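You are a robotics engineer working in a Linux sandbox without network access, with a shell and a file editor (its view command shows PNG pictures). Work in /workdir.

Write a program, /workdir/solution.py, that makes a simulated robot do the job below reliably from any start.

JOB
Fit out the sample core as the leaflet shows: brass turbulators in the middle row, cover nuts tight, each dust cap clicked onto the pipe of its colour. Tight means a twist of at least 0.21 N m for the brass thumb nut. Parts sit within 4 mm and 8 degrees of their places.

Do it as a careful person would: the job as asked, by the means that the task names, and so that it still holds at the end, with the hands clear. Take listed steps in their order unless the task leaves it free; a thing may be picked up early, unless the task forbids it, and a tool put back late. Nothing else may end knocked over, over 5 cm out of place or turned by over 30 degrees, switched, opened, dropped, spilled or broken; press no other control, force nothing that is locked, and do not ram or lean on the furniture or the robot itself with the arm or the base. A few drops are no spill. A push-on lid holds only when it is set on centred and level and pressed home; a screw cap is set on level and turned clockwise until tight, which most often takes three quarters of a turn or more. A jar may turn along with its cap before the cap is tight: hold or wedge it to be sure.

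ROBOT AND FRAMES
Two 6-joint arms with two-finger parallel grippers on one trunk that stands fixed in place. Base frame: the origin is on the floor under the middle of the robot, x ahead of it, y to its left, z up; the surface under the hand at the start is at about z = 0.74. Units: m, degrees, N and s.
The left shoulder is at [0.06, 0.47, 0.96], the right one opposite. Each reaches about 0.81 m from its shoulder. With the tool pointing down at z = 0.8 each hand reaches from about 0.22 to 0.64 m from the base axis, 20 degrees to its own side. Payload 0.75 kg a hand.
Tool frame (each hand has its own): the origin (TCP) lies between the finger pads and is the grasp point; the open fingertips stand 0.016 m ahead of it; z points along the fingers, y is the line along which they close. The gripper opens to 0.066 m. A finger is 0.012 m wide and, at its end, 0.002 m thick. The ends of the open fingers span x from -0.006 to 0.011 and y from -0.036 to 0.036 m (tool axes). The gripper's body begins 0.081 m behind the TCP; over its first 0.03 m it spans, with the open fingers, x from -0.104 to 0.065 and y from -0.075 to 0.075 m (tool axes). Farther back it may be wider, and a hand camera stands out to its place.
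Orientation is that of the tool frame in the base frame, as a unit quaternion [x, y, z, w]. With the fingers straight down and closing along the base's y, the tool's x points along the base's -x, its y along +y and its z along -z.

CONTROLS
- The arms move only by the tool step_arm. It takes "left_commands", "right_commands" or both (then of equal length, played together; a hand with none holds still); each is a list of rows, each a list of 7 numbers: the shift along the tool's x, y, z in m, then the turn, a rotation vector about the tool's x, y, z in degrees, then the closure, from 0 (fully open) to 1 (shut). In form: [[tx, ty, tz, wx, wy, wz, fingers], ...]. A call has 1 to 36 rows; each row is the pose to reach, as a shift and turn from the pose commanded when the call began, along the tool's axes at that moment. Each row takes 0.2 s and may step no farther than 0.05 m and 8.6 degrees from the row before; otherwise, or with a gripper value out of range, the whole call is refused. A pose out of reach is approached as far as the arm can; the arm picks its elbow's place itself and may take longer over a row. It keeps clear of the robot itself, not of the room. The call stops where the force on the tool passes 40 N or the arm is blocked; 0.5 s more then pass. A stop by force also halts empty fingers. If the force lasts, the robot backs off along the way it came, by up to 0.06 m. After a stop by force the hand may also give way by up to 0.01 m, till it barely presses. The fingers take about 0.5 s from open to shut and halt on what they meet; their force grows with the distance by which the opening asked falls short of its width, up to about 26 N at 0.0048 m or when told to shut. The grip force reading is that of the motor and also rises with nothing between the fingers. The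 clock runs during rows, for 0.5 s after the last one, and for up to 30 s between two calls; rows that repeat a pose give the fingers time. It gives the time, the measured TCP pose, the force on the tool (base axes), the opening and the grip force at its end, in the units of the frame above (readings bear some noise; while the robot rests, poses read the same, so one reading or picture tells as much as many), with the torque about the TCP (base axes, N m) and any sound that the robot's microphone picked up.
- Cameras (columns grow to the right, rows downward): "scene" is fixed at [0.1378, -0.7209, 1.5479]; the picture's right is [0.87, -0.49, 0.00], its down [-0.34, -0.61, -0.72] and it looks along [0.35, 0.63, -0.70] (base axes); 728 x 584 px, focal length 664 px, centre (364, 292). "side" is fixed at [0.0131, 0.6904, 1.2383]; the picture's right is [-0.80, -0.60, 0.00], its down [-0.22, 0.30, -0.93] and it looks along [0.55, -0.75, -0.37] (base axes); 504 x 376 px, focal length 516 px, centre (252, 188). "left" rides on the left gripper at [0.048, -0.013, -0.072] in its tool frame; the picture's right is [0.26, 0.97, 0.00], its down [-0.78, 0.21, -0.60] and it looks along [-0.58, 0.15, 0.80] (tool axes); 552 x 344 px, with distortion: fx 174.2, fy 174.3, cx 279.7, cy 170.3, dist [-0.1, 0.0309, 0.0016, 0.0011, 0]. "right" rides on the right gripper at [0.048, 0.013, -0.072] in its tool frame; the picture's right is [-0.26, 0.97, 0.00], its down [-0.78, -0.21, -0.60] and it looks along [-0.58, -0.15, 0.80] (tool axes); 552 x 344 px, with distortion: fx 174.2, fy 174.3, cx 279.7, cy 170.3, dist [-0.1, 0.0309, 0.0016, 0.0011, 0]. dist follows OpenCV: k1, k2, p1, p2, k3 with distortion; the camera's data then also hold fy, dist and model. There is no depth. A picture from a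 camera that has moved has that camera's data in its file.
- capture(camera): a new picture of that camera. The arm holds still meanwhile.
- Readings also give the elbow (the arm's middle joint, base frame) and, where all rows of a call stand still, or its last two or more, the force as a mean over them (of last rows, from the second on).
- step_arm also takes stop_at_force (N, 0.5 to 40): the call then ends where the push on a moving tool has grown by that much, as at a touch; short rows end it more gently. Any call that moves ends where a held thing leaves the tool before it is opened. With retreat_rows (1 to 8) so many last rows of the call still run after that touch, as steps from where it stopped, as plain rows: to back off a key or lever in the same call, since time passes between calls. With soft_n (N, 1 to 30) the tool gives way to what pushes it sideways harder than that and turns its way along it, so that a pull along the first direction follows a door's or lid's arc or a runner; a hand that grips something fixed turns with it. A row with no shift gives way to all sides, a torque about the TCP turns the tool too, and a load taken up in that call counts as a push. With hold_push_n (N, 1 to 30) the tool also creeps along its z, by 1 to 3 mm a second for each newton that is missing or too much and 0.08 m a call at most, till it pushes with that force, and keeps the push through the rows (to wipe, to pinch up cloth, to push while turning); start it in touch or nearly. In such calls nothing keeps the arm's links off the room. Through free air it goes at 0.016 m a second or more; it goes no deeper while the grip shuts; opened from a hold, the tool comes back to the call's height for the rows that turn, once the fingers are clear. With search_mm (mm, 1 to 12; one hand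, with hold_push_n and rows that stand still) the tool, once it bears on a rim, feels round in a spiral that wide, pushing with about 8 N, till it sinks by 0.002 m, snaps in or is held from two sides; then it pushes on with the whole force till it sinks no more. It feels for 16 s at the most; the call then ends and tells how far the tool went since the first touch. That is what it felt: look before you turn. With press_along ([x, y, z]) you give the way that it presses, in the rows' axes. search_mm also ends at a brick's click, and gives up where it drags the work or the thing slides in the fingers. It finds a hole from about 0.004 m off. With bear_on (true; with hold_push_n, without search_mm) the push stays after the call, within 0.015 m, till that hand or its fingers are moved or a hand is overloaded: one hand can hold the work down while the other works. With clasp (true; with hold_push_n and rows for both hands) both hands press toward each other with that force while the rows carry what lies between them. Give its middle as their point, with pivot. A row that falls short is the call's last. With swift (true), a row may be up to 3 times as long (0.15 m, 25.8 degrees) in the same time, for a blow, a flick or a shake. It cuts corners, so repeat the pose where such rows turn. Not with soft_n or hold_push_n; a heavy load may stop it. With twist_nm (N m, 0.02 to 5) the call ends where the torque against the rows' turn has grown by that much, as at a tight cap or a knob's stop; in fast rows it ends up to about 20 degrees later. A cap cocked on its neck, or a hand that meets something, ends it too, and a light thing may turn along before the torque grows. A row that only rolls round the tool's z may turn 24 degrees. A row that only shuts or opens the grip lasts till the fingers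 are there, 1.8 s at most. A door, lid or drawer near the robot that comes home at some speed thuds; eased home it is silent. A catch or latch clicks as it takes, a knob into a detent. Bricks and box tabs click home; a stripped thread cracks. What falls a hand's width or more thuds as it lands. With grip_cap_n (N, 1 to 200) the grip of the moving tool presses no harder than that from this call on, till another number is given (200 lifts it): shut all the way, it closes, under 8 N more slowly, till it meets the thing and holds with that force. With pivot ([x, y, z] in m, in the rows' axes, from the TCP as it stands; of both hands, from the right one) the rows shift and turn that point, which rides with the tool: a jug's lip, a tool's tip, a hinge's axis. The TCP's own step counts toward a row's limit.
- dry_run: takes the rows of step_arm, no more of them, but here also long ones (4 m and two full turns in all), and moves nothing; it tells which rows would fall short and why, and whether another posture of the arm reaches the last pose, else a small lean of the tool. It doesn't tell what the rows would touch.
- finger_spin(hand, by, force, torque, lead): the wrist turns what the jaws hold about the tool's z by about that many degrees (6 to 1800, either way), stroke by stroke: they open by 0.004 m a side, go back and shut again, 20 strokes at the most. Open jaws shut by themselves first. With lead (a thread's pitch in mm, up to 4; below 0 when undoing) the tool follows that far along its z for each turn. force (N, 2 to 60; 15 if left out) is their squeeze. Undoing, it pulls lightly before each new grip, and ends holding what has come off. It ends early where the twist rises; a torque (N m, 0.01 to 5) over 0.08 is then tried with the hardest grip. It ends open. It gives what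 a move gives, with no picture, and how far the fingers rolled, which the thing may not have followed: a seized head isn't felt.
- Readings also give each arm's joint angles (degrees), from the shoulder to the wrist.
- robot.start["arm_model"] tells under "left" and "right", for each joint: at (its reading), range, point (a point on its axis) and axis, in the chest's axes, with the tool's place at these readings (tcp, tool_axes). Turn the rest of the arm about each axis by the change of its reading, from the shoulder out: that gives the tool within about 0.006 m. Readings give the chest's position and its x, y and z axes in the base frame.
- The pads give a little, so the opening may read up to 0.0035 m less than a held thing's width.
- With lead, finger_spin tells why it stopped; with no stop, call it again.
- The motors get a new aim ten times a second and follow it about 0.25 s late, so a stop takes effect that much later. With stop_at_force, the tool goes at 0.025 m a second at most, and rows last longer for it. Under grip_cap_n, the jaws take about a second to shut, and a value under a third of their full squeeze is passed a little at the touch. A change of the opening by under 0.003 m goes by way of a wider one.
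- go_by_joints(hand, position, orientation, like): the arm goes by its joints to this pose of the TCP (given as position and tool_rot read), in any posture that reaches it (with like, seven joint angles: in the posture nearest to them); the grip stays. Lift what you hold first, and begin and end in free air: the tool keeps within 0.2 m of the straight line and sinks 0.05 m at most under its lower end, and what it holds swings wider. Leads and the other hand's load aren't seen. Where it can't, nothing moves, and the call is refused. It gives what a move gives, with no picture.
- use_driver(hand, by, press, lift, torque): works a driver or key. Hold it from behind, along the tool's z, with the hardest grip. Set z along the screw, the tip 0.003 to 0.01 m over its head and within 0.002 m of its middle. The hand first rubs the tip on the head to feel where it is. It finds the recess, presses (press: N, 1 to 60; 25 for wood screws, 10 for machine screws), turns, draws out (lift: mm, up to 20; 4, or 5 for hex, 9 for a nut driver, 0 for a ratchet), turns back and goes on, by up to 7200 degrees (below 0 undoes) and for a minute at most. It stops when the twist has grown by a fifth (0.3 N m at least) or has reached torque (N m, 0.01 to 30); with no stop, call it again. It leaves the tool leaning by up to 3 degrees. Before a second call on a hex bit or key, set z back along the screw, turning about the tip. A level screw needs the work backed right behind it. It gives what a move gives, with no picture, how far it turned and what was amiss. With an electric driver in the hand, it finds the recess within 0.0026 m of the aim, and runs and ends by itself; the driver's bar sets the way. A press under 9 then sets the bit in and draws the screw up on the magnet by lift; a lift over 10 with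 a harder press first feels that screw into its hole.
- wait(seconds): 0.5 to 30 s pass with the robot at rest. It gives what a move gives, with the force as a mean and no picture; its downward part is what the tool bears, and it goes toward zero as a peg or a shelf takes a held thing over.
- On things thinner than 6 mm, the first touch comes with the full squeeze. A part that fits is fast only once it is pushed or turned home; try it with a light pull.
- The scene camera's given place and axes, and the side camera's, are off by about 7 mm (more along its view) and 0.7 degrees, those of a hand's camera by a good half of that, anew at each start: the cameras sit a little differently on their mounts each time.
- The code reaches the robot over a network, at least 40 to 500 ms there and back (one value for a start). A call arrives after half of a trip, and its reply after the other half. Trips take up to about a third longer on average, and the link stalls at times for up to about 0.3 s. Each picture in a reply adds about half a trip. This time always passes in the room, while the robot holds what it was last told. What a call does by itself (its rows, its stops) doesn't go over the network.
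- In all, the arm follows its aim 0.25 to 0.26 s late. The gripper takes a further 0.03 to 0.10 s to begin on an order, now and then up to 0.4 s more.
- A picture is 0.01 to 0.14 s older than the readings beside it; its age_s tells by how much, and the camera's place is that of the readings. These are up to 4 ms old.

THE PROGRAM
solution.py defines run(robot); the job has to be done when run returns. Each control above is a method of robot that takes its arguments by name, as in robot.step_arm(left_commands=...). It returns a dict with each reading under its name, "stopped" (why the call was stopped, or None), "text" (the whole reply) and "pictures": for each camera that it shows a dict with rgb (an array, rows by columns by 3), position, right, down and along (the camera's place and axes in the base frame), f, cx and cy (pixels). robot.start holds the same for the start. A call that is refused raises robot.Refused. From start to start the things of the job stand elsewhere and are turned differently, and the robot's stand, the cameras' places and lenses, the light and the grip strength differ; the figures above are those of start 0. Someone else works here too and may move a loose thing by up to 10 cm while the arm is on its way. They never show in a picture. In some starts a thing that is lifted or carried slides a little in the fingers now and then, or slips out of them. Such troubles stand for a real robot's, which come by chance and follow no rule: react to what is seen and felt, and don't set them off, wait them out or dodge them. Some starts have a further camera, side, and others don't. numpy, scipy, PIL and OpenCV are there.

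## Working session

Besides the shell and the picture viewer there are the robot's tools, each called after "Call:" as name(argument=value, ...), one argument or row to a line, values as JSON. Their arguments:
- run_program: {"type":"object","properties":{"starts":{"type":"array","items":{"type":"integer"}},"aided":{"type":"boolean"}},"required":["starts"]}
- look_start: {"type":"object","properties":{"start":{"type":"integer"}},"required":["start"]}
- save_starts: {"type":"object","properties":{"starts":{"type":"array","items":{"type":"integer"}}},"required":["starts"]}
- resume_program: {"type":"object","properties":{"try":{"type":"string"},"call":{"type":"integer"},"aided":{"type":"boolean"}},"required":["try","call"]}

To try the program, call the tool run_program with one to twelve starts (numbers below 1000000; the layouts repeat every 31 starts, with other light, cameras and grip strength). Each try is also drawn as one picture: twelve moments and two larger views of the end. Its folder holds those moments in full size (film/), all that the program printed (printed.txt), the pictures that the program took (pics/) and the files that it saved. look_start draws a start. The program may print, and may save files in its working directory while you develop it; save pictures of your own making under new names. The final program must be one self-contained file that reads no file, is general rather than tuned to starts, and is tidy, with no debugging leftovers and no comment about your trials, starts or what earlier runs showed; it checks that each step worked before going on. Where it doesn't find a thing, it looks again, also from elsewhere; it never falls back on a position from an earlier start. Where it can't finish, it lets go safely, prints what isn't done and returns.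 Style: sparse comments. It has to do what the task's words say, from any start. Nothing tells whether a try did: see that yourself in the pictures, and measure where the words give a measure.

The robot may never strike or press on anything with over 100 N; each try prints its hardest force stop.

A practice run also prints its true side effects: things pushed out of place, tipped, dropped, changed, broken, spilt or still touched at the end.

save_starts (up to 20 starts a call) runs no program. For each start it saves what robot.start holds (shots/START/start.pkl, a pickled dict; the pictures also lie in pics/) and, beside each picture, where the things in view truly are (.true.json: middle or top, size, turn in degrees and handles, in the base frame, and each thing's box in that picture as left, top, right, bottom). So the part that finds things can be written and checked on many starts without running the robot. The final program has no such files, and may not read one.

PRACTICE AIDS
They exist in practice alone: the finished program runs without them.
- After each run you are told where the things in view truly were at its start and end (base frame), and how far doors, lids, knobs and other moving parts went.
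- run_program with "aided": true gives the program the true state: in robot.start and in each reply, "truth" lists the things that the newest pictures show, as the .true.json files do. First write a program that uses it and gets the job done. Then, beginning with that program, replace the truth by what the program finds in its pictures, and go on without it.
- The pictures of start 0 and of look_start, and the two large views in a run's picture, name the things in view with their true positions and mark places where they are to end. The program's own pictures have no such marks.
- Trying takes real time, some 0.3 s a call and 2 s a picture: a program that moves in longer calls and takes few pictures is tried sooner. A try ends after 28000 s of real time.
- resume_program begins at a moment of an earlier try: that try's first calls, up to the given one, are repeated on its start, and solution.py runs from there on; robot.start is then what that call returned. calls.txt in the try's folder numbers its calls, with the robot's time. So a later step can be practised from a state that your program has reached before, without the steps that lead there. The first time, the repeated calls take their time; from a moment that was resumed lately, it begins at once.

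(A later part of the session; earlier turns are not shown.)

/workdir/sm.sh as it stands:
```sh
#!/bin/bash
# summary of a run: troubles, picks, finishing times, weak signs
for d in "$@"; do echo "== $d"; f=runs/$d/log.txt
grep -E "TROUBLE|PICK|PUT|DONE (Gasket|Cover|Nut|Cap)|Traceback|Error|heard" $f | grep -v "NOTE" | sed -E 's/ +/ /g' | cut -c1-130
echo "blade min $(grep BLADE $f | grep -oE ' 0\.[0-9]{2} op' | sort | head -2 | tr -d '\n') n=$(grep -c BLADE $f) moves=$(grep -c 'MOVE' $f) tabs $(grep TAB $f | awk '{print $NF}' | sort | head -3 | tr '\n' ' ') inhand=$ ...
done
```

```bash
cd /workdir; for r in 042_start26 042_start1; do echo == $r; n=$(grep -n "PLAN cover" runs/$r/log.txt | head -1 | cut -d: -f1); tail -n +$n runs/$r/log.txt | head -75 | cut -c1-210; done
```

```text
== 042_start26
[298] PLAN cover [ 671.42 -242.76  765.      0.      0.    -22.57] [-2.42 -5.2  19.35] lean 51 az 65 draw [-0.07 -0.02 -0.  ]
[299]   mv r 11 [ 665.76 -247.47  833.5 ] q [ 15.  46.  78.  64.  23. -85.] lag [ 0.16 -0.41 -0.34  0.77 -0.47 -0.54] F [-4.8 -0.7  2.4] M [0.01, 0.1, 0.11] op 60.2 0.1 t 514.6 
[300] APPEARS [-1.04 -0.74  1.59  0.14 -0.2   0.13] 127 0.89
[301]   mv r 4 [ 665.57 -247.26  819.44] q [ 15.  47.  78.  67.  22. -88.] lag [-0.16 -0.31 -0.3   1.71 -0.37 -1.49] F [-3.7 -0.9  3.3] M [0.01, 0.07, 0.09] op 60.2 0.0 t 516.6 
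[302]   mv r 4 [ 667.69 -247.38  806.94] q [ 15.  49.  78.  71.  22. -93.] lag [-0.12 -0.34 -0.49  1.92 -0.21 -1.83] F [-5.8 -2.2  2.9] M [0.02, 0.05, 0.18] op 60.2 0.0 t 518.1 
[303]   mv r 4 [ 668.27 -247.36  796.61] q [ 15.  50.  78.  76.  22. -98.] lag [-0.05 -0.38 -0.43  0.22 -0.09  0.08] F [-2.5 -0.6  2.8] M [0.03, 0.03, 0.13] op 60.2 0.0 t 519.7 
[304]   mv r 3 [ 667.02 -246.78  788.84] q [ 15.  51.  78.  77.  22. -99.] lag [ 0.23 -0.39 -0.42 -0.61 -0.13  0.63] F [-1.2 -1.1  1.4] M [0.03, 0.01, 0.08] op 60.2 0.1 t 521.0 
[305]   mv r 2 [ 665.32 -247.34  784.99] q [ 15.  51.  78.  76.  21. -98.] lag [ 0.19 -0.4  -0.49 -0.04  0.06  0.14] F [-4.6 -0.9  2.7] M [0.01, -0.02, -0.12] op 60.2 0.1 t 522.2 
[306]   mv r 2 [ 664.8  -246.95  783.65] q [ 15.  51.  78.  76.  21. -98.] lag [-0.09 -0.4  -0.65  0.18  0.18 -0.13] F [-5.2 -1.4  4.5] M [-0.11, -0.06, -0.07] op 60.2 0.1 t 523.3 
[307]   mv r 5 [ 665.86 -246.85  784.07] q [ 15.  52.  78.  76.  22. -98.] lag [-0.04 -0.53 -0.27  0.73  0.02 -0.56] F [-4.9 -1.3  3.6] M [-0.3, -0.07, -0.2] op 43.5 33.0 t 525.2 
[308]   mv r 11 [ 602.63 -272.19  784.22] q [  14.   42.   98.  102.   23. -127.] lag [-0.01 -2.48  0.31  0.06 -0.09 -0.12] F [ 7.3  2.5 -3.9] M [-0.07, -0.1, -0.06] op 43.5 32.9 t 528.2 
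[309]   mv r 8 [ 604.38 -273.58  831.55] q [  14.   36.   99.   88.   21. -112.] lag [-0.04 -3.44 -0.12  0.01  0.    0.41] F [ 6.2  1.8 -8.6] M [-0.01, 0.04, -0.05] op 43.3 33.2 t 530.6 
[310] INHAND cover [-0.35  1.03 -0.18  0.15 -0.33 -0.36] 55 0.62 holes [ 107.63 -303.21  -38.91   42.69 -290.31  -37.82] op 43.3
[311]   mv r 10 [ 508.59 -177.91  919.83] q [ 24.  21. 104.  64.  33. -95.] lag [ 0.08 -3.06 -0.09  0.53  0.26 -0.07] F [ 6.5  2.9 -7.2] M [-0.05, -0.08, -0.17] op 43.3 33.3 t 534.3 
[312]   mv r 11 [535.42  19.52 913.56] q [ 42.  44.  64.  35.  29. -50.] lag [ 0.17 -0.65 -1.46  0.44 -0.02  0.1 ] F [-8.  -7.2 -4. ] M [0.09, -0.1, -0.11] op 43.7 32.9 t 537.2 
[313] INHAND cover [-0.57 -0.14 -0.36  0.13 -0.53 -0.09] 46 0.53 holes [ 0.59 -2.7  43.34 -0.37 -2.7  43.2 ] op 43.7
[314]   mv r 3 [536.7   22.66 905.59] q [ 42.  46.  62.  36.  29. -51.] lag [-0.05 -0.88 -1.24 -0.02  0.04  0.52] F [-9.2 -6.6 -2.6] M [-0.02, -0.16, -0.06] op 43.6 33.3 t 539.1 
[315]   mv r 2 [536.68  22.48 900.74] q [ 42.  46.  62.  35.  29. -51.] lag [ 0.22 -0.84 -1.14  0.43 -0.29  0.03] F [-8.6 -7.3 -2.8] M [0.07, -0.1, -0.1] op 43.6 33.8 t 540.3 
[316]   mv r 2 [537.16  23.9  897.27] q [ 42.  47.  62.  37.  29. -52.] lag [ 0.2  -0.86 -0.4   0.34 -0.2   0.35] F [ 2.3  1.3 -1.4] M [-0.11, 0.09, 0.11] op 43.6 33.0 t 541.4 
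[317]   mv r 3 [536.37  23.56 890.07] q [ 42.  47.  62.  37.  29. -51.] lag [-0.09 -1.07  0.06  1.02 -0.71 -0.69] F [ 0.2 -0.2 -2.3] M [0.0, 0.07, 0.06] op 43.6 33.2 t 542.8 
[318]   mv r 2 [535.98  22.77 884.1 ] q [ 42.  47.  64.  39.  27. -54.] lag [-0.09 -0.94 -0.59  0.02 -0.07  0.2 ] F [ 1.4  1.2 -1.5] M [-0.13, 0.07, 0.09] op 43.6 32.7 t 543.9 
[319]   mv r 2 [536.02  22.87 880.93] q [ 42.  48.  64.  39.  27. -55.] lag [-0.07 -0.79 -1.27 -0.3  -0.01  0.83] F [-5.7 -4.2 -2.5] M [-0.03, 0.04, 0.04] op 43.6 33.1 t 545.0 
[320]   mv r 2 [536.68  22.56 878.29] q [ 42.  48.  63.  39.  27. -54.] lag [-0.05 -0.92 -1.18 -0.22 -0.1   0.81] F [-8.1 -6.8 -1.8] M [0.0, 0.0, -0.05] op 43.6 32.7 t 546.2 
[321] INHAND cover [-0.21 -0.05 -0.25 -1.1  -0.08  0.65] 55 0.62 holes [-0.35 -0.49  5.71  1.19 -0.45  8.99] op 43.6
[322]   mv r 2 [536.44  23.03 877.25] q [ 42.  48.  64.  41.  27. -56.] lag [-0.01 -3.53 -0.15  0.35 -0.72  0.2 ] F [ 9.   7.2 -6.6] M [-0.08, 0.08, 0.15] op 43.6 33.1 t 547.9 
[323]   mv r 2 [537.49  22.36 874.58] q [ 42.  48.  65.  42.  25. -57.] lag [ 0.18 -0.91 -0.37  0.61 -0.05 -0.04] F [-1.  -1.5 -2.3] M [0.0, -0.03, -0.03] op 43.6 33.4 t 549.0 
[324]   mv r 2 [535.56  23.39 871.97] q [ 42.  48.  65.  43.  26. -58.] lag [-0.11 -1.03 -0.85  0.2  -0.11  0.16] F [-5.1 -3.2 -2.1] M [-0.05, -0.02, 0.01] op 43.6 33.2 t 550.2 
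[325]   mv r 2 [535.77  22.98 871.58] q [ 42.  48.  65.  43.  26. -58.] lag [-0.1  -1.02 -0.38  0.05 -0.44  0.2 ] F [-0.7 -0.5 -2.1] M [-0.02, 0.05, 0.07] op 43.6 32.5 t 551.3 
[326]   mv r 2 [536.63  22.23 870.68] q [ 42.  49.  65.  43.  26. -58.] lag [-0.1  -1.03 -0.36  0.4  -0.45  0.08] F [-0.7 -1.2 -1.9] M [-0.01, 0.12, 0.11] op 43.6 33.1 t 552.5 
[327]   mv r 4 [536.97  22.23 867.3 ] q [ 42.  49.  64.  43.  25. -58.] lag [-0.07 -0.91 -0.11  1.18 -0.85 -0.71] F [-3.3 -1.  -0.5] M [0.03, 0.09, 0.19] op 43.6 33.0 t 554.0 
[328] INHAND cover [-0.24 -0.14 -0.11  1.13 -0.41 -0.59] 53 0.61 holes [ 1.37  0.21 -2.12 -0.51  0.24 -4.85] op 43.6
[329]   mv r 24 [535.1   23.86 865.65] q [ 43.  49.  63.  40.  27. -55.] lag [-0.1  -3.32 -0.73  0.65 -0.2  -0.22] F [ 5.8  5.3 -6.6] M [0.0, -0.1, -0.07] op 43.6 33.3 t 560.1 
[330] INHAND cover [ 0.15 -1.76 -0.14  1.79 -0.78 -0.35] 55 0.62 holes [-0.69 -0.03 -2.67 -1.65  0.04 -7.49] op 43.6
[331]   mv r 25 [539.07  23.14 865.57] q [ 42.  50.  60.  35.  29. -51.] lag [ 0.1  -3.4  -0.59  0.4  -0.4   0.39] F [ 2.1  1.4 -6.1] M [-0.01, -0.19, -0.02] op 43.1 32.0 t 566.5 
[332] INHAND cover [ 0.08 -2.42 -0.2   3.59 -1.07 -2.95] 56 0.64 holes [  7.02  -3.31  -0.47  -1.76  -2.77 -10.72] op 43.1
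[333]   mv r 36 [542.18  25.03 865.32] q [ 42.  53.  53.  28.  37. -46.] lag [ 0.34 -3.63 -0.33  0.49 -0.42  0.34] F [ 8.8  6.8 -6.2] M [0.01, -0.1, 0.09] op 42.4 29.8 t 575.0 
[334] INHAND cover [ 0.    0.35 -0.61 -1.3  -0.26 -1.04] 50 0.56 holes [ 6.95 -4.07 -8.67  3.26 -3.97 -4.15] op 42.4
[335]   mv r 25 [541.5   25.12 865.59] q [ 42.  53.  54.  32.  37. -50.] lag [ 0.29 -0.93 -0.97  0.1  -0.09  0.73] F [-2.6 -2.9 -2.2] M [-0.11, 0.05, 0.11] op 42.4 29.3 t 581.4 
[336] INHAND cover [-0.53 -0.12 -0.3  -2.5   0.59  0.76] 55 0.62 holes [  2.94  -4.02 -10.16   4.7   -3.85  -2.86] op 42.4
[337]   mv r 33 [543.05  23.7  865.22] q [ 41.  52.  57.  36.  33. -55.] lag [ 0.26 -0.9  -0.9   0.67  0.16  0.87] F [-3.9 -5.8 -3.6] M [0.17, -0.21, 0.23] op 42.2 28.8 t 589.3 
[338] INHAND cover [-1.79 -0.03 -0.36  2.01 -0.64 -3.71] 52 0.60 holes [ 9.89 -2.97 -4.59 -1.09 -2.53 -9.82] op 42.2
[339]   mv r 6 [544.58  25.97 865.19] q [ 41.  55.  51.  35.  39. -53.] lag [ 0.31 -0.45 -0.73 -0.08 -0.38 -0.93] F [-16.1 -14.7   3.8] M [0.07, -0.07, -0.64] op 42.5 28.8 t 591.8 
[340] INHAND cover [ 0.02  0.23  0.41 -1.46 -0.34  0.37] 46 0.52 holes [ 5.67 -1.67 -7.92  2.99 -1.64 -5.82] op 42.5
[341]   mv r 24 [543.05  25.04 864.99] q [ 41.  54.  53.  37.  38. -56.] lag [ 0.16 -0.69 -1.45 -0.3   0.36  0.83] F [-3.  -3.2 -1.4] M [-0.09, 0.04, 0.03] op 42.5 29.6 t 598.0 
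[342] INHAND cover [ 1.55 -0.97  0.86  0.65  0.97 -1.06] 47 0.53 holes [ 6.52 -2.51 -4.91  2.03 -2.43 -7.43] op 42.5
[343]   mv r 5 [543.    25.63 864.69] q [ 41.  54.  53.  37.  38. -56.] lag [ 0.54 -0.16 -1.07  0.32 -0.19 -1.03] F [ -8.3 -11.4   3.6] M [-0.01, 0.23, -0.2] op 42.5 29.4 t 600.3 
[344] INHAND cover [ 0.31 -0.1  -0.04  0.23  0.32  0.08] 50 0.56 holes [ 6.44 -2.33 -5.12  3.23 -2.28 -7.64] op 42.5
[346]   mv r 37 [540.3   26.03 865.77] q [ 41.  54.  53.  36.  38. -57.] lag [ 0.41 -3.12 -0.85  0.23 -0.26  0.68] F [ 5.8  4.  -6.5] M [-0.09, 0.02, 0.16] op 42.2 29.1 t 609.9 
[347] INHAND cover [-1.4  -1.04 -1.46 -0.3  -0.35  0.64] 46 0.52 holes [ 0.89 -3.82 -7.32  2.48 -3.81 -6.33] op 42.2
[348]   mv r 5 [543.2   26.39 864.58] q [ 41.  54.  53.  36.  38. -56.] lag [ 0.55 -0.17 -1.31  0.28 -0.32  0.23] F [-15.2 -17.4   3.9] M [-0.15, -0.25, -0.4] op 42.2 28.9 t 612.2 
[349] INHAND cover [ 0.87  0.77  1.04  0.31  0.18 -0.59] 48 0.53 holes [ 6.4  -1.93 -6.09  3.27 -1.89 -8.01] op 42.2
[350]   mv r 27 [542.08  26.67 865.18] q [ 41.  54.  53.  36.  38. -56.] lag [ 0.19 -3.37 -0.54  0.25 -0.17  0.48] F [ 9.2  7.  -6.2] M [-0.06, -0.02, 0.02] op 42.2 29.1 t 618.9 
[351] INHAND cover [-0.01  0.42 -0.31  0.12  0.33 -0.03] 48 0.54 holes [ 4.26 -1.32 -6.36  3.27 -1.32 -7.01] op 42.2
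[352]   mv r 5 [543.16  26.86 864.58] q [ 41.  54.  53.  37.  37. -56.] lag [ 0.52 -0.38 -0.48 -0.15 -0.07 -0.33] F [-5.  -7.5  6.6] M [0.22, 0.15, -0.08] op 42.2 29.3 t 621.2 
[353] INHAND cover [-0.26 -0.48  0.4   0.03 -0.1  -0.07] 46 0.52 holes [ 6.57 -1.19 -5.81  3.2  -1.13 -8.38] op 42.2
[355]   mv r 41 [538.58  27.35 863.92] q [ 41.  54.  52.  35.  39. -56.] lag [ 0.04 -3.33 -0.53  0.52 -0.82  0.17] F [ 5.8  3.9 -2.6] M [-0.28, 0.14, 0.15] op 42.2 28.9 t 631.5 
[356] INHAND cover [ 0.21 -0.03 -0.04 -0.8  -0.3   2.78] 50 0.57 holes [-4.27 -2.05 -9.44  4.54 -1.79 -6.36] op 42.2
[357]   mv r 5 [538.58  28.3  864.07] q [ 42.  53.  55.  36.  35. -55.] lag [ 0.15 -2.7  -0.82  0.7  -0.56  0.86] F [ 3.2 -1.5  1. ] M [-0.2, 0.37, 0.77] op 42.4 29.8 t 633.8 
[358] INHAND cover [ 0.08 -0.46 -0.12  0.86  0.77  0.71] 49 0.56 holes [-1.13 -0.84 -6.23  2.58 -0.79 -8.44] op 42.4
[359]   mv r 3 [540.24  29.66 866.59] q [ 42.  53.  56.  37.  34. -55.] lag [ 0.16 -2.64 -0.87 -0.22  0.16  0.6 ] F [ 4.6  4.4 -2. ] M [-0.12, 0.11, 0.13] op 52.2 0.1 t 635.9 
[360]   mv r 7 [539.72  29.19 914.11] q [ 42.  49.  53.  32.  39. -49.] lag [ 0.12 -2.89 -1.15 -0.13  0.21  0.13] F [-0.1  0.4 -3.8] M [0.08, -0.07, -0.06] op 52.2 0.0 t 638.0 
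[360] TROUBLE Trouble('the cover does not go over the studs')
[361]   mv r 3 [539.8   29.37 915.17] q [ 42.  49.  53.  32.  39. -48.] lag [ 0.07 -2.8  -1.11  0.12  0.26 -0.07] F [ 1.3  1.1 -2.6] M [0.05, 0.0, -0.05] op 60.6 0.1 t 639.6 
[362]   mv r 5 [539.61  29.02 943.78] q [ 42.  48.  50.  29.  43. -44.] lag [ 0.03 -2.93 -0.81  0.1  -0.1  -0.06] F [ 0.7  0.  -3.6] M [0.15, -0.08, -0.09] op 60.6 0.1 t 641.3 
[362] PRINT Trying again: the cover does not go over the studs
[363]   mv r 10 [ 588.64 -273.22  929.81] q [22. 25. 85. -4. 39.  0.] lag [-0.12 -2.47  0.17 -0.18 -0.34  0.29] F [ 8.6  2.6 -0.9] M [0.06, -0.04, 0.0] op 60.6 0.0 t 644.5 
[365]   mv r 4 [ 560.98 -348.34  959.91] q [15. 14. 96. -4. 39.  0.] lag [-0.18 -2.42  0.4  -0.17 -0.43  0.19] F [ 6.   3.  -1.3] M [0.01, -0.12, 0.03] op 60.6 0.1 t 647.1 
[367]   mv r 5 [ 568.29 -215.31  960.25] q [28. 24. 81. -4. 44.  0.] lag [ 0.28 -0.12 -1.09 -0.15  0.27  0.02] F [-6.1 -3.6 -2.2] M [0.04, -0.15, 0.01] op 60.6 0.1 t 650.4 
[369]   mv r 6 [ 468.47 -295.59  982.88] q [ 25.   0. 110.  -4.  38.   1.] lag [-0.13 -1.71 -0.19  0.1  -0.09 -0.03] F [6.6 3.  1.2] M [-0.01, 0.16, -0.03] op 60.6 0.1 t 653.5 
[371]   mv r 8 [ 622.22 -284.13  984.86] q [20. 28. 69. -4. 52.  0.] lag [-0.2  -0.14 -0.76 -0.01 -0.43  0.14] F [-8.6 -2.7 -2.2] M [-0.02, -0.17, 0.01] op 60.6 0.1 t 656.8 
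[372] TROUBLE Trouble('the cover is not in sight')
[373]   mv r 3 [ 622.71 -284.22  985.25] q [20. 28. 69. -4. 52.  1.] lag [-0.18 -0.24 -0.51  0.01 -0.61  0.02] F [-7.6 -1.9 -1.3] M [0.02, -0.15, 0.04] op 60.6 0.2 t 659.2 
[374]   mv r 5 [ 622.28 -285.18 1014.97] q [20. 27. 65. -4. 57.  1.] lag [-0.07 -2.25 -1.28 -0.1   0.37  0.03] F [-0.1  0.4 -3.1] M [-0.01, -0.15, 0.02] op 60.6 0.2 t 661.0 
[374] PRINT Trying again: the cover is not in sight
[375]   mv r 5 [ 587.84 -274.18  928.97] q [22. 25. 86. -4. 38.  1.] lag [ 0.14 -2.29 -0.32  0.11  0.06 -0.07] F [8.6 2.7 0. ] M [-0.02, 0.16, -0.02] op 60.6 0.0 t 662.7 
== 042_start1
[289] PLAN cover [ 695.61 -295.67  765.      0.      0.     -9.85] [-3.92 -4.68 19.  ] lean 54 az 50 draw [-0.08 -0.02 -0.  ]
[290]   mv r 12 [ 691.65 -299.85  835.6 ] q [  6.  47.  76.  77.  28. -92.] lag [-0.21 -0.39 -0.58  0.41 -0.06 -0.63] F [-3.6  0.8  1.9] M [-0.01, 0.07, 0.12] op 60.3 0.1 t 530.1 
[291] APPEARS [-1.16 -0.11 -0.14  0.11 -0.1  -0.16] 113 0.90
[292]   mv r 4 [ 690.48 -300.31  818.11] q [  6.  49.  76.  82.  28. -98.] lag [-0.23 -0.38 -0.13 -0.    0.19  0.25] F [1.4 1.1 0.9] M [0.07, 0.0, 0.16] op 60.3 0.1 t 531.8 
[293]   mv r 4 [ 688.55 -300.4   801.66] q [   6.   51.   76.   84.   28. -100.] lag [ 0.1  -0.39 -0.9  -0.03  0.11  0.29] F [-7.1 -1.3  2.1] M [0.0, 0.0, -0.07] op 60.3 0.1 t 533.2 
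[294]   mv r 3 [ 690.11 -299.76  792.48] q [   6.   52.   75.   85.   28. -101.] lag [ 0.1  -0.45 -0.55  1.15  0.08 -1.08] F [-5.4 -0.4  2.9] M [-0.06, 0.02, 0.04] op 60.3 0.0 t 534.4 
[295]   mv r 3 [ 690.06 -298.88  787.08] q [   6.   53.   76.   88.   28. -104.] lag [ 0.04 -0.32 -0.59  0.86  0.08 -0.9 ] F [-4.5  0.1  3.1] M [0.07, 0.01, 0.14] op 60.3 0.1 t 535.7 
[296]   mv r 2 [ 690.24 -300.78  783.94] q [   6.   53.   75.   88.   28. -104.] lag [-0.05 -0.44 -0.48  0.89 -0.06 -0.62] F [-4.4 -0.1  4.5] M [-0.1, -0.04, -0.07] op 60.3 0.0 t 536.7 
[297]   mv r 2 [ 689.88 -299.56  783.91] q [   6.   53.   76.   88.   28. -105.] lag [ 0.21 -0.42 -0.06  0.37 -0.11  0.22] F [ 1.4 -0.3  1.1] M [0.12, 0.01, 0.05] op 60.3 0.0 t 537.8 
[298]   mv r 5 [ 689.85 -299.46  783.42] q [   6.   53.   76.   89.   27. -105.] lag [ 0.11 -0.4  -0.2  -0.02  0.24  0.3 ] F [-0.7 -1.6  4.2] M [-0.08, -0.08, 0.04] op 42.8 30.5 t 539.6 
[299]   mv r 8 [ 709.61 -298.8   807.96] q [  6.  53.  69.  76.  28. -91.] lag [ 0.12 -1.3  -1.27 -0.51  0.17  0.99] F [-6.9 -0.8 -1.1] M [-0.05, 0.01, -0.12] op 42.9 31.1 t 542.0 
[300]   mv r 4 [ 718.1  -334.25  807.86] q [  3.  53.  69.  76.  28. -91.] lag [ 0.01 -1.39 -1.09 -0.24 -0.01  0.78] F [-4.  -1.1 -2.4] M [-0.13, -0.02, -0.04] op 42.9 30.6 t 543.5 
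[301]   mv r 9 [ 699.49 -334.56  783.42] q [   3.   53.   75.   88.   27. -104.] lag [ 0.19 -2.81  0.21  0.69  0.04 -0.91] F [ 7.7  0.  -5.6] M [0.07, 0.09, -0.03] op 42.9 30.6 t 545.9 
[302]   mv r 13 [ 621.85 -351.66  783.68] q [   2.   43.   99.  113.   30. -133.] lag [ 0.02 -2.32  0.43  1.16  0.29 -1.3 ] F [ 8.1  1.5 -3.3] M [-0.1, 0.09, -0.09] op 42.8 30.5 t 549.2 
[303]   mv r 8 [ 623.13 -353.99  830.98] q [   2.   36.  100.  101.   28. -120.] lag [ 0.1  -3.38 -0.08  0.45 -0.08 -0.01] F [ 5.2  0.  -8.4] M [0.13, -0.05, 0.08] op 42.7 30.3 t 551.4 
[304] INHAND cover [ 0.11  0.72 -0.41  0.81 -0.5   1.42] 67 0.69 holes [  57.56 -387.74  -41.01   20.72 -383.7   -40.17] op 42.7
[305]   mv r 13 [ 552.55 -170.45  918.88] q [ 24.  24. 100.  78.  21. -89.] lag [ 0.1  -3.33 -0.66 -1.95  0.03  2.3 ] F [ 8.5  2.3 -5.6] M [0.02, 0.09, 0.15] op 42.7 30.9 t 554.9 
[306]   mv r 11 [580.78  28.48 914.22] q [ 41.  50.  53.  15.  25. -14.] lag [ 0.25 -1.01 -1.21 -0.6  -0.23  0.66] F [-10.7  -8.4  -4.2] M [0.12, -0.07, -0.02] op 42.7 30.3 t 557.8 
[307] INHAND cover [-0.06 -1.08 -0.    0.14 -0.05  0.09] 59 0.61 holes [-0.71 -2.49 43.12 -0.4  -2.49 42.39] op 42.7
[308]   mv r 3 [581.55  31.48 906.56] q [ 41.  52.  52.  14.  25. -13.] lag [ 0.13 -1.24 -0.81  0.19 -0.41 -0.02] F [-8.6 -8.9 -2.9] M [0.1, -0.07, -0.02] op 42.7 30.4 t 559.4 
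[309]   mv r 2 [580.74  31.06 900.72] q [ 41.  52.  53.  14.  25. -13.] lag [ 0.13 -1.07 -0.71  0.23 -0.44 -0.03] F [-6.2 -6.4 -3.3] M [0.07, -0.08, 0.0] op 42.7 30.1 t 560.4 
[310]   mv r 2 [580.52  32.02 896.99] q [ 41.  52.  52.  15.  25. -14.] lag [ 0.1  -1.01 -1.14  0.   -0.71 -0.08] F [-7.7 -6.1 -1.8] M [-0.19, 0.13, 0.02] op 42.7 30.4 t 561.5 
[311]   mv r 2 [582.69  32.2  894.16] q [ 41.  53.  53.  15.  23. -14.] lag [-0.16 -0.97 -0.49  0.21 -0.33 -0.28] F [ 1.6  2.1 -1.2] M [-0.14, 0.17, 0.04] op 42.7 30.8 t 562.5 
[312]   mv r 3 [581.84  31.13 885.87] q [ 41.  53.  53.  16.  23. -15.] lag [-0.07 -0.99 -0.61 -0.3  -0.29  0.3 ] F [ 0.   0.1 -1. ] M [-0.14, 0.13, 0.05] op 42.7 30.5 t 563.8 
[313]   mv r 2 [581.2   31.4  881.66] q [ 41.  53.  54.  16.  22. -16.] lag [ 0.23 -0.81 -1.01 -1.04  0.07  1.05] F [-0.9 -0.6 -1.4] M [-0.04, 0.07, 0.02] op 42.7 30.3 t 564.8 
[314]   mv r 2 [580.69  31.08 877.19] q [ 41.  54.  53.  15.  23. -14.] lag [ 0.16 -1.   -1.52 -0.49 -0.    0.55] F [-8.3 -8.  -2.4] M [0.02, 0.01, -0.02] op 42.7 30.3 t 565.8 
[315]   mv r 2 [581.61  30.95 877.05] q [ 41.  54.  53.  16.  23. -15.] lag [-0.03 -1.   -0.85 -0.29 -0.55  0.52] F [-6.3 -6.  -1.2] M [0.0, 0.07, 0.01] op 42.7 30.3 t 567.0 
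[316] INHAND cover [ 0.02 -0.1   0.   -0.09  0.09  0.  ] 64 0.66 holes [ 0.09 -1.21  4.07  0.29 -1.2   5.63] op 42.7
[317]   mv r 2 [581.15  32.23 876.46] q [ 41.  54.  53.  16.  22. -15.] lag [ 0.17 -1.09 -0.6  -0.06 -0.76  0.32] F [-3.1 -2.9 -2.7] M [-0.15, 0.11, 0.05] op 42.7 30.3 t 568.2 
[318]   mv r 2 [582.66  32.66 878.01] q [ 41.  54.  53.  16.  21. -15.] lag [-0.09 -1.1  -0.46 -0.21 -0.27  0.16] F [ 1.9  2.2 -2.1] M [-0.16, 0.13, 0.06] op 42.7 30.2 t 569.3 
[319]   mv r 2 [581.83  30.94 873.57] q [ 41.  54.  54.  16.  21. -16.] lag [-0.02 -1.04 -0.75 -0.42  0.09  0.64] F [-0.4 -0.8 -2. ] M [0.0, 0.08, -0.05] op 42.7 30.4 t 570.3 
[320]   mv r 2 [580.06  32.25 872.34] q [ 42.  54.  53.  15.  22. -14.] lag [-0.01 -1.08 -1.13  1.13 -0.26 -0.97] F [-9.3 -8.  -2.7] M [0.1, -0.08, 0.0] op 42.7 30.5 t 571.4 
[321]   mv r 2 [581.89  32.43 874.27] q [ 41.  54.  53.  16.  21. -16.] lag [-0.23 -1.03 -0.49  0.72 -0.29 -0.59] F [ 1.4  2.4 -1.1] M [-0.14, 0.12, 0.05] op 42.7 30.4 t 572.4 
[322]   mv r 5 [582.45  31.2  868.96] q [ 41.  55.  54.  18.  21. -18.] lag [ 0.   -0.92 -0.64 -0.39 -0.44  0.42] F [-0.4 -0.2 -1.6] M [-0.08, 0.12, 0.01] op 42.7 30.3 t 574.1 
[323] INHAND cover [-0.14 -0.2  -0.01 -1.38  0.69  0.32] 40 0.44 holes [-0.22 -0.83 -4.38  1.44 -0.79 -1.12] op 42.7
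[324]   mv r 24 [582.64  31.46 866.94] q [ 41.  54.  55.  22.  18. -20.] lag [ 0.2  -3.81 -0.44 -0.66 -0.43  0.57] F [ 7.3  5.3 -6.9] M [-0.16, 0.1, -0.02] op 42.5 29.0 t 579.9 
[325] INHAND cover [0. 0. 0. 0. 0. 0.] 40 0.41 holes [ 1.22  1.03 -3.28  1.31  1.04 -5.03] op 42.5
[326]   mv r 24 [582.46  31.16 867.24] q [ 41.  54.  55.  22.  18. -20.] lag [-0.04 -3.61 -0.47 -0.44 -0.61  0.36] F [ 7.5  5.6 -5.9] M [-0.12, 0.11, 0.09] op 42.5 30.0 t 585.8 
[327] INHAND cover [0. 0. 0. 0. 0. 0.] 42 0.43 holes [ 0.9   0.43 -3.59  1.28  0.44 -4.46] op 42.5
[328]   mv r 32 [583.78  31.18 866.83] q [ 41.  55.  55.  20.  18. -19.] lag [-0.09 -3.79 -0.21  0.79 -0.43 -0.63] F [10.1  7.  -6.3] M [-0.07, 0.19, 0.05] op 42.5 29.5 t 593.2 
[329] INHAND cover [0. 0. 0. 0. 0. 0.] 41 0.42 holes [ 2.62  0.34 -4.25  2.85  0.34 -4.89] op 42.5
[330]   mv r 5 [583.66  32.22 866.85] q [ 41.  55.  56.  23.  17. -22.] lag [ 0.18 -0.3  -0.55 -0.69 -0.26  0.93] F [0.  0.9 1.8] M [-0.26, 0.05, 0.0] op 42.4 29.4 t 595.3 
[331] INHAND cover [0. 0. 0. 0. 0. 0.] 39 0.41 holes [ 2.62  1.95 -3.59  3.41  1.97 -5.94] op 42.4
[332]   mv r 24 [583.37  30.96 866.63] q [ 41.  54.  56.  21.  17. -20.] lag [-0.1  -0.93 -1.09  0.46 -0.11 -0.24] F [-5.8 -4.8 -1.3] M [-0.1, 0.01, -0.01] op 42.4 29.6 t 601.1 
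[333] INHAND cover [0. 0. 0. 0. 0. 0.] 33 0.34 holes [ 2.42  0.15 -4.08  2.59  0.15 -4.85] op 42.4
[334]   mv r 32 [583.96  31.66 867.62] q [ 41.  55.  55.  21.  18. -20.] lag [ 0.17 -1.01 -0.69  0.48 -0.22 -0.04] F [-2.  -1.5  0.3] M [-0.32, 0.17, -0.01] op 42.2 29.4 t 608.6 
[335] INHAND cover [0. 0. 0. 0. 0. 0.] 35 0.35 holes [ 2.88  0.97 -3.24  3.51  0.97 -4.11] op 42.2
[336]   mv r 24 [583.87  30.83 867.22] q [ 41.  54.  56.  21.  17. -21.] lag [ 0.21 -0.8  -1.19 -0.1   0.25  0.37] F [-7.1 -6.1  0. ] M [0.04, -0.15, -0.09] op 42.2 29.2 t 614.5 
[337] INHAND cover [0. 0. 0. 0. 0. 0.] 33 0.33 holes [ 2.92  0.15 -3.42  3.27  0.16 -4.8 ] op 42.2
[338]   mv r 32 [583.07  31.73 867.41] q [ 41.  54.  55.  21.  17. -20.] lag [ 0.12 -3.46 -0.49  0.3  -0.28 -0.33] F [ 6.9  4.8 -5.4] M [-0.12, 0.02, -0.02] op 42.2 28.8 t 621.9 
[339] INHAND cover [0. 0. 0. 0. 0. 0.] 31 0.31 holes [ 2.01  1.2  -2.98  2.04  1.2  -4.58] op 42.2
[340]   mv r 27 [582.71  31.26 867.46] q [ 41.  54.  56.  22.  17. -21.] lag [-0.08 -3.28 -0.71 -0.39 -0.29  0.7 ] F [ 4.2  3.7 -5.8] M [0.02, -0.07, -0.05] op 42.4 29.1 t 628.4 
[341] INHAND cover [0. 0. 0. 0. 0. 0.] 37 0.37 holes [ 1.25  0.43 -3.23  2.22  0.44 -4.37] op 42.4
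[343]   mv r 41 [581.95  31.52 863.  ] q [ 41.  55.  55.  22.  18. -20.] lag [-0.08 -3.71 -0.34 -0.42 -0.92 -0.47] F [ 6.1  5.4 -6.2] M [-0.19, 0.18, -0.24] op 42.5 30.1 t 638.3 
[344] INHAND cover [-0.5  -1.09 -0.63 -1.54 -0.17  0.11] 56 0.52 holes [ -0.27  -0.79 -10.29  -0.2   -0.77  -7.63] op 42.5
[345]   mv r 4 [582.45  32.08 862.97] q [ 41.  55.  56.  26.  16. -24.] lag [-0.2  -0.49 -0.47  1.52 -1.04 -1.65] F [-10.1  -9.1   4.3] M [-0.2, 0.25, -0.2] op 42.5 30.4 t 640.2 
[346] INHAND cover [-0.34 -0.23 -0.16 -1.13  1.09 -0.01] 57 0.51 holes [ -0.31  -0.2  -10.49  -0.15  -0.18  -7.86] op 42.5
[347]   mv r 3 [584.2   32.46 864.58] q [ 41.  55.  56.  27.  16. -24.] lag [-0.16 -0.54 -0.51  0.51 -0.19 -0.8 ] F [0.2 0.2 1.6] M [-0.1, 0.12, 0.06] op 51.7 0.1 t 641.8 
[348]   mv r 7 [584.42  31.69 914.57] q [ 41.  51.  54.  20.  21. -17.] lag [-0.08 -2.88 -0.69 -0.31 -0.3   0.41] F [ 1.6  2.1 -3.2] M [0.09, -0.1, -0.04] op 51.7 0.1 t 643.9 
[348] TROUBLE Trouble('the cover does not go over the studs')
[349]   mv r 3 [585.01  30.55 914.92] q [ 41.  50.  55.  19.  21. -16.] lag [-0.05 -2.71 -0.98  0.25 -0.02 -0.33] F [ 1.3  1.9 -2.5] M [0.01, -0.05, 0.03] op 59.8 0.0 t 645.1 
[350]   mv r 5 [584.21  29.41 943.03] q [ 41.  48.  53.  16.  24. -13.] lag [-0.04 -2.7  -1.36 -0.17  0.2   0.2 ] F [-0.2 -0.4 -4.3] M [0.13, -0.09, -0.04] op 59.8 0.0 t 646.7 
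[350] PRINT Trying again: the cover does not go over the studs
[351]   mv r 11 [ 611.06 -319.42  929.55] q [14. 26. 83.  2. 42.  2.] lag [ 0.05 -2.42  0.28 -0.49 -0.3   0.48] F [ 9.   2.6 -2.1] M [0.05, -0.11, -0.02] op 59.8 0.1 t 650.2 
[353]   mv r 4 [ 583.23 -393.24  960.18] q [ 7. 16. 92.  2. 42.  2.] lag [ 0.02 -2.08  0.03 -0.2  -0.    0.19] F [ 8.7  1.1 -0.5] M [-0.02, -0.09, -0.01] op 59.8 0.1 t 652.5 
[355]   mv r 5 [ 587.93 -257.98  958.05] q [21. 24. 81.  1. 46.  2.] lag [ 0.01 -0.08 -1.27  0.32  0.49 -0.33] F [-6.7 -3.4 -1.1] M [0.03, -0.16, 0.04] op 59.8 0.1 t 655.5 
[357]   mv r 6 [ 486.93 -335.08  982.5 ] q [ 16.   1. 109.   2.  41.   2.] lag [-0.23 -1.53 -0.12  0.17 -0.48 -0.07] F [6.1 2.2 0.8] M [0.02, 0.18, -0.01] op 59.8 0.0 t 658.2 
[359]   mv r 8 [ 644.64 -327.86  981.32] q [12. 30. 67.  2. 54.  2.] lag [-0.05 -0.03 -1.5  -0.    0.67  0.02] F [-9.4 -2.2 -1.9] M [0.09, -0.13, -0.06] op 59.8 0.0 t 661.3 
[360] TROUBLE Trouble('the cover is not in sight')
[361]   mv r 3 [ 645.04 -327.95  981.73] q [12. 30. 67.  2. 54.  2.] lag [-0.04 -0.03 -1.45  0.01  0.74  0.04] F [-7.3 -0.9 -1.5] M [0.09, -0.14, -0.03] op 59.8 0.1 t 663.4 
[362]   mv r 5 [ 645.08 -328.51 1010.75] q [12. 29. 62.  2. 59.  2.] lag [ 0.01 -2.51 -1.01  0.03  0.21  0.17] F [-0.3  0.4 -2.8] M [0.05, -0.1, 0.0] op 59.8 0.1 t 665.0 
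[362] PRINT Trying again: the cover is not in sight
[363]   mv r 5 [ 610.16 -319.97  927.77] q [14. 26. 83.  2. 42.  2.] lag [ 0.25 -2.36 -0.17 -0.09 -0.09  0.04] F [ 9.9  2.6 -0.2] M [-0.04, 0.15, 0.03] op 59.8 0.0 t 666.7 
[365]   mv r 4 [ 582.27 -394.26  960.69] q [ 7. 16. 92.  2. 42.  2.] lag [ 0.05 -1.9  -0.08  0.06 -0.2   0.14] F [ 7.7  0.4 -0.2] M [0.06, -0.14, -0.02] op 59.8 0.0 t 669.2 
[367]   mv r 5 [ 588.55 -258.36  958.79] q [20. 24. 81.  2. 47.  2.] lag [ 0.22 -0.21 -0.88 -0.16  0.06  0.12] F [-7.4 -3.8 -1.3] M [0.01, -0.13, -0.03] op 59.8 0.0 t 672.3 
```

```bash
cd /workdir; ./sm.sh 042_start4; grep -n -B22 -A12 "TROUBLE Slipped" runs/042_start4/log.txt | cut -c1-240
```

```text
== 042_start4
[320] DONE Gasket t 580.8 [('steel turbu', [604, -26, 788], -48.0, 7)]
[365] DONE Cover t 653.7 [('steel turbu', [604, -26, 788], -48.0, 7)]
[365] PICK thumb nut right [ 345.48 -131.63 749.75] t0 yaw 0 lean 51 az 50
[375] >> step_arm stopped in row 8 (right hand): the held thing left the tool; the commanded pose is now the measured one ['heard:
[376] TROUBLE Slipped('a part slipped from the right hand')
[429] PICK thumb nut right [517.24 15.72 749.75] t0 yaw 0 lean 51 az 22
[616] DONE Nut t 1262.7 [('steel turbu', [604, -26, 788], -48.0, 7)]
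[641] TROUBLE Trouble('no thumb nut is in sight')
[669] TROUBLE Trouble('no thumb nut is in sight')
[697] TROUBLE Trouble('no thumb nut is in sight')
blade min  0.64 op 0.76 op n=12 moves=12 tabs 0.61 0.69 0.70  inhand=15 first=1 slip=0
366-[357] INHAND cover [-0.14  0.21 -0.05 -0.48  0.24 -0.3 ] 86 0.64 holes [ -1.59  -0.4  -11.73  -1.57  -0.38  -9.32] op 42.2
367-[358]   mv r 4 [630.78  19.96 862.37] q [ 39.  62.  43.  15.  17. -19.] lag [-0.21 -1.01  0.13  1.56 -1.18 -1.33] F [-3.8 -4.1  1.2] M [-0.23, 0.37, 0.12] op 42.5 22.4 t 642.2 
368-[359] INHAND cover [-0.15 -0.32 -0.03 -0.7   0.61 -0.16] 96 0.73 holes [  0.24   0.79 -10.54   0.61   0.8   -8.72] op 42.5
369-[360]   mv r 24 [629.47  19.81 865.96] q [ 39.  61.  44.  18.  15. -22.] lag [-0.17 -3.93 -0.54 -0.15 -0.47  0.1 ] F [-0.5  0.4 -6.8] M [0.02, -0.13, -0.03] op 42.5 22.2 t 648.1 
370-[361] INHAND cover [ 0.23  0.3  -0.18 -0.29  0.   -0.32] 90 0.68 holes [-0.56  1.23 -5.97 -0.49  1.23 -6.34] op 42.5
371-[362]   mv r 5 [630.57  19.7  860.17] q [ 39.  62.  45.  23.  14. -26.] lag [-0.08 -1.14 -0.35 -1.43 -0.29  1.24] F [0.4 0.5 0.2] M [-0.13, 0.09, -0.06] op 42.5 22.3 t 650.0 
372-[363] INHAND cover [-0.31  0.12 -0.1  -1.21  1.01 -0.2 ] 98 0.72 holes [ -0.06   1.5  -12.56   0.36   1.5  -11.64] op 42.5
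373-[364]   mv r 3 [631.56  18.21 859.38] q [ 39.  62.  45.  21.  14. -24.] lag [-0.1  -1.12 -0.52  0.59  0.01 -0.7 ] F [-4.3 -3.5  0.9] M [0.15, -0.07, -0.03] op 52.4 0.2 t 651.7 
374-[365]   mv r 7 [631.94  15.75 907.08] q [ 39.  57.  44.  16.  19. -19.] lag [ 0.1  -2.84 -1.39 -0.81  0.15  0.99] F [-1.1 -0.9 -2.8] M [0.11, -0.12, -0.04] op 52.4 0.1 t 653.7 
375-[365] DONE Cover t 653.7 [('steel turbu', [604, -26, 788], -48.0, 7)]
376-[365] PICK thumb nut right [ 345.48 -131.63  749.75] t0 yaw 0 lean 51 az 50
377-[366]   mv r 25 [ 340.11 -136.85  799.14] q [ 50.  24. 136.   2. -32.  -2.] lag [ 0.08  0.14 -0.8   0.11 -0.6  -0.23] F [-2.7 -3.4  3.4] M [-0.11, 0.09, -0.02] op 41.6 0.1 t 659.8 
378-[367] SIGHT thumb nut [ 345.48 -131.63] d 0.11 [ 50 -19 -19 -12 -29 -31 -39  -9 -34 -37] t0 yaw -0 [-1.34  1.06] [([346, -127, 747], -67.0, 0)]
379-[368]   mv r 3 [ 340.19 -137.09  786.89] q [ 50.  27. 136.   2. -35.  -3.] lag [ 0.26 -0.04 -0.97  0.75 -0.1  -0.47] F [-2.2 -3.9  3. ] M [-0.12, 0.11, 0.03] op 41.6 0.0 t 661.4 
380-[369]   mv r 3 [ 341.02 -135.84  773.54] q [ 50.  30. 135.   2. -37.  -3.] lag [ 0.47 -0.5  -0.76  1.14  0.07 -0.68] F [-1.6 -2.9  3.2] M [-0.14, 0.09, -0.04] op 41.6 0.0 t 662.6 
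381-[370]   mv r 3 [ 341.42 -135.58  767.21] q [ 50.  31. 134.   2. -38.  -3.] lag [ 0.67 -0.28 -0.75  1.43 -0.04 -0.77] F [-2.4 -3.2  4.2] M [-0.11, 0.08, 0.02] op 41.6 0.0 t 663.9 
382-[371]   mv r 3 [ 340.53 -135.39  761.41] q [ 50.  33. 134.   3. -39.  -3.] lag [ 0.47 -0.1  -0.79  0.64 -0.16 -0.74] F [-2.  -3.2  4. ] M [-0.07, 0.05, 0.08] op 41.6 0.0 t 665.1 
383-[372]   mv r 2 [ 340.62 -135.09  759.51] q [ 50.  33. 134.   3. -39.  -4.] lag [ 0.01 -0.03 -0.66 -0.32 -0.47 -0.07] F [-2.4 -3.6  4.1] M [-0.08, 0.12, -0.02] op 41.6 0.0 t 666.2 
384-[373]   mv r 5 [ 341.21 -134.8   759.69] q [ 50.  33. 134.   3. -39.  -3.] lag [ 0.23 -0.14 -0.62  0.34 -0.17 -0.34] F [-0.8 -2.4  3.2] M [-0.12, 0.08, 0.04] op 27.0 23.9 t 668.1 
385-[374]   mv r 4 [ 340.67 -133.38  797.63] q [ 50.  25. 135.   3. -32.  -4.] lag [ 0.07 -1.92  0.15  0.17 -0.11  0.27] F [ 1.7  4.4 -5.2] M [0.06, -0.1, -0.04] op 27.0 24.6 t 669.5 
386-[375]    >> step_arm stopped in row 8 (right hand): the held thing left the tool; the commanded pose is now the measured one ['heard: thud', 'stopped in row 8 (right hand): the held thing left the tool; the commanded pose is now the mea
387-[376]   mv r 0 [ 407.4  -109.69  891.47] q [ 46.  15. 118.   8.  -2. -13.] lag [-0.07 -0.84 -0.63 -0.07 -0.07 -0.1 ] F [-1.2 -1.7  0.9] M [-0.11, 0.12, 0.02] op 0.1 12.0 t 672.7 
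388:[376] TROUBLE Slipped('a part slipped from the right hand')
389-[377]   mv r 3 [ 407.88 -108.88  892.32] q [ 46.  15. 118.  13.  -2. -18.] lag [-0.13 -0.86 -0.53 -5.15  0.09  5.06] F [-1.2 -0.9  0.1] M [-0.08, 0.13, 0.01] op 43.1 0.2 t 674.1 
390-[378]   mv r 5 [ 407.98 -109.    917.79] q [ 46.  12. 117.  10.   3. -16.] lag [-0.12 -2.4  -0.7  -0.78  0.18  0.85] F [-1.2 -1.  -4.6] M [0.09, -0.05, -0.06] op 43.1 0.1 t 675.8 
391-[378] PRINT Trying again: a part slipped from the right hand
392-[379]   mv r 10 [454.84 -68.67 929.82] q [45. 34. 66.  2. 65. -3.] lag [ 0.1  -0.26 -1.03 -0.06  0.2   0.25] F [-7.  -7.2 -0.4] M [0.11, -0.01, 0.0] op 43.1 0.0 t 678.4 
393-[380] SIGHT blue cap [ 674.32 -111.14] d 0.37 [-31 -33 -35  -9  -7 -15  -3 -15 -11 -13] None []
394-[381]   mv r 6 [ 495.42 -237.43  929.9 ] q [28. 20. 89.  2. 56. -3.] lag [-0.03 -2.22 -0.16  0.14 -0.09  0.03] F [7.3 4.5 0. ] M [-0.01, 0.15, 0.02] op 43.1 0.0 t 681.1 
395-[383]   mv r 8 [ 387.37 -400.61  994.54] q [ 12. -10. 115.   2.  64.  -3.] lag [-0.11 -1.81  1.01  0.08 -0.46 -0.1 ] F [5.4 1.8 0.6] M [-0.03, -0.16, -0.01] op 43.1 0.1 t 683.6 
396-[384]   mv l 8 [452.37 135.9  928.7 ] q [40. 24. 82. -2. 60.  2.] lag [ 0.38 -0.3  -0.97  0.03 -0.14  0.3 ] F [-4.7  5.1 -0.8] M [0.15, 0.16, 0.01] op 7.6 0.1 t 687.1 
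397-[385] SIGHT thumb nut [671.28 346.85] d 0.41 [-53 -43 -67 -66 -58 -67 -67 -53 -64 -66] None []
398-[386]   mv l 8 [385.68 402.9  987.78] q [ 12. -10. 116.  -2.  65.   2.] lag [ 0.16 -1.91 -0.19  0.2   0.58  0.21] F [ 4.9 -1.8 -0.7] M [-0.09, -0.17, -0.02] op 7.6 0.1 t 690.7 
399-[387]   mv r 9 [ 343.36 -205.51  930.95] q [ 43.   2. 115.   2.  48.  -3.] lag [ 0.49 -0.14  0.18 -0.08 -0.52  0.44] F [0.6 0.8 1.5] M [-0.06, 0.15, -0.01] op 43.1 0.0 t 693.2 
400-[389]   mv r 9 [ 384.03 -402.48  990.36] q [ 12. -10. 116.   2.  63.  -3.] lag [ 0.15 -1.48 -0.12 -0.14  0.1   0.3 ] F [5.4 2.7 0.2] M [0.0, -0.13, 0.01] op 43.1 0.0 t 695.9 
```

```bash
cd /workdir; for f in runs/0[234]*/log.txt; do grep -H -A1 "left the tool" $f | grep -v "^--" | sed -E 's/stopped in row ([0-9]+).*/row \1/' | cut -c1-150; done; ls runs | wc -l
```

```text
runs/027_start25/log.txt:[70]    >> step_arm row 9
runs/027_start25/log.txt-[70]   mv r 8 [ 736.4  -295.27  827.17] q [  9.  59.  51.  40.  30. -52.] lag [0. 0. 0. 0. 0. 0.] F [ 6.8  0.  -0.4] M [0.03,
runs/028_start13/log.txt:[250]    >> step_arm row 24
runs/028_start13/log.txt-[251]   mv r 0 [ 552.98 -171.19  863.14] q [33. 49. 51. -6. 75. 65.] lag [ 0.03 -1.72 -0.51 -0.08 -0.13  0.03] F [-4.6 -2.4 -
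runs/028_start25/log.txt:[69]    >> step_arm row 8
runs/028_start25/log.txt-[70]   mv r 0 [ 523.99 -407.3   814.26] q [ 11.  27. 104. -11.  29.  37.] lag [ 0.02 -1.27 -0.29 -0.23 -0.3   0.2 ] F [-0.6  
runs/032_start25/log.txt:[153]    >> step_arm row 6
runs/032_start25/log.txt-[154]   mv r 0 [ 529.46 -109.49  887.83] q [41. 54. 37. -7. 82. 73.] lag [ 0.   -1.59 -0.09 -0.06 -0.33  0.01] F [-6.8 -6.2 -
runs/034_start30/log.txt:[392]    >> step_arm row 8
runs/034_start30/log.txt-[393]   mv r 0 [ 725.18 -492.89  816.61] q [ -8.  55.  55.  29.  43. -46.] lag [-0.07 -2.57 -0.59  0.34 -0.5  -0.26] F [-0.9 
runs/034_start30/log.txt:[446]    >> step_arm row 2
runs/034_start30/log.txt-[447]   mv r 0 [ 472.04 -100.45  810.96] q [ 48.  36.  92. -38.  31.  71.] lag [-0.01 -1.48 -0.44 -0.15 -0.17 -0.07] F [-0.1 
runs/039_start0/log.txt:[329]    >> step_arm row 10
runs/039_start0/log.txt-[330]   mv r 0 [ 701.66 -511.31  818.94] q [ -5.  51.  61.   5.  41. -18.] lag [ 0.01 -2.41 -0.78 -0.01 -0.07  0.05] F [ 2.5 -
runs/039_start25/log.txt:[479]    >> step_arm row 9
runs/039_start25/log.txt-[480]   mv r 0 [ 407.36 -105.08  896.23] q [49. 25. 88. -5. 50. 31.] lag [ 0.31 -1.41 -0.37 -0.38  0.04  0.6 ] F [-0.1 -0.6 -
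runs/039_start30/log.txt:[595]    >> step_arm row 2
runs/039_start30/log.txt-[596]   mv l 0 [292.6  -34.28 803.64] q [  56.   37.  103.  102.   26. -131.] lag [ 0.04 -1.35 -0.3   0.98 -0.17 -0.73] F [-0
runs/040_start19/log.txt:[342]    >> step_arm row 8
runs/040_start19/log.txt-[343]   mv r 0 [ 617.61 -374.1   843.71] q [  8.  33.  90.  16.  28. -34.] lag [-0.05 -2.11 -0.53  0.07 -0.36  0.06] F [ 1.  
runs/040_start20/log.txt:[479]    >> step_arm row 19
runs/040_start20/log.txt-[480]   mv r 0 [289.69 -36.32 788.37] q [ 68.  37.  92. -23.  48.  83.] lag [ 0.   -1.42 -0.34 -0.36 -0.25  0.24] F [-1.  -2.
runs/042_start4/log.txt:[375]    >> step_arm row 8
runs/042_start4/log.txt-[376]   mv r 0 [ 407.4  -109.69  891.47] q [ 46.  15. 118.   8.  -2. -13.] lag [-0.07 -0.84 -0.63 -0.07 -0.07 -0.1 ] F [-1.2 -
111
```

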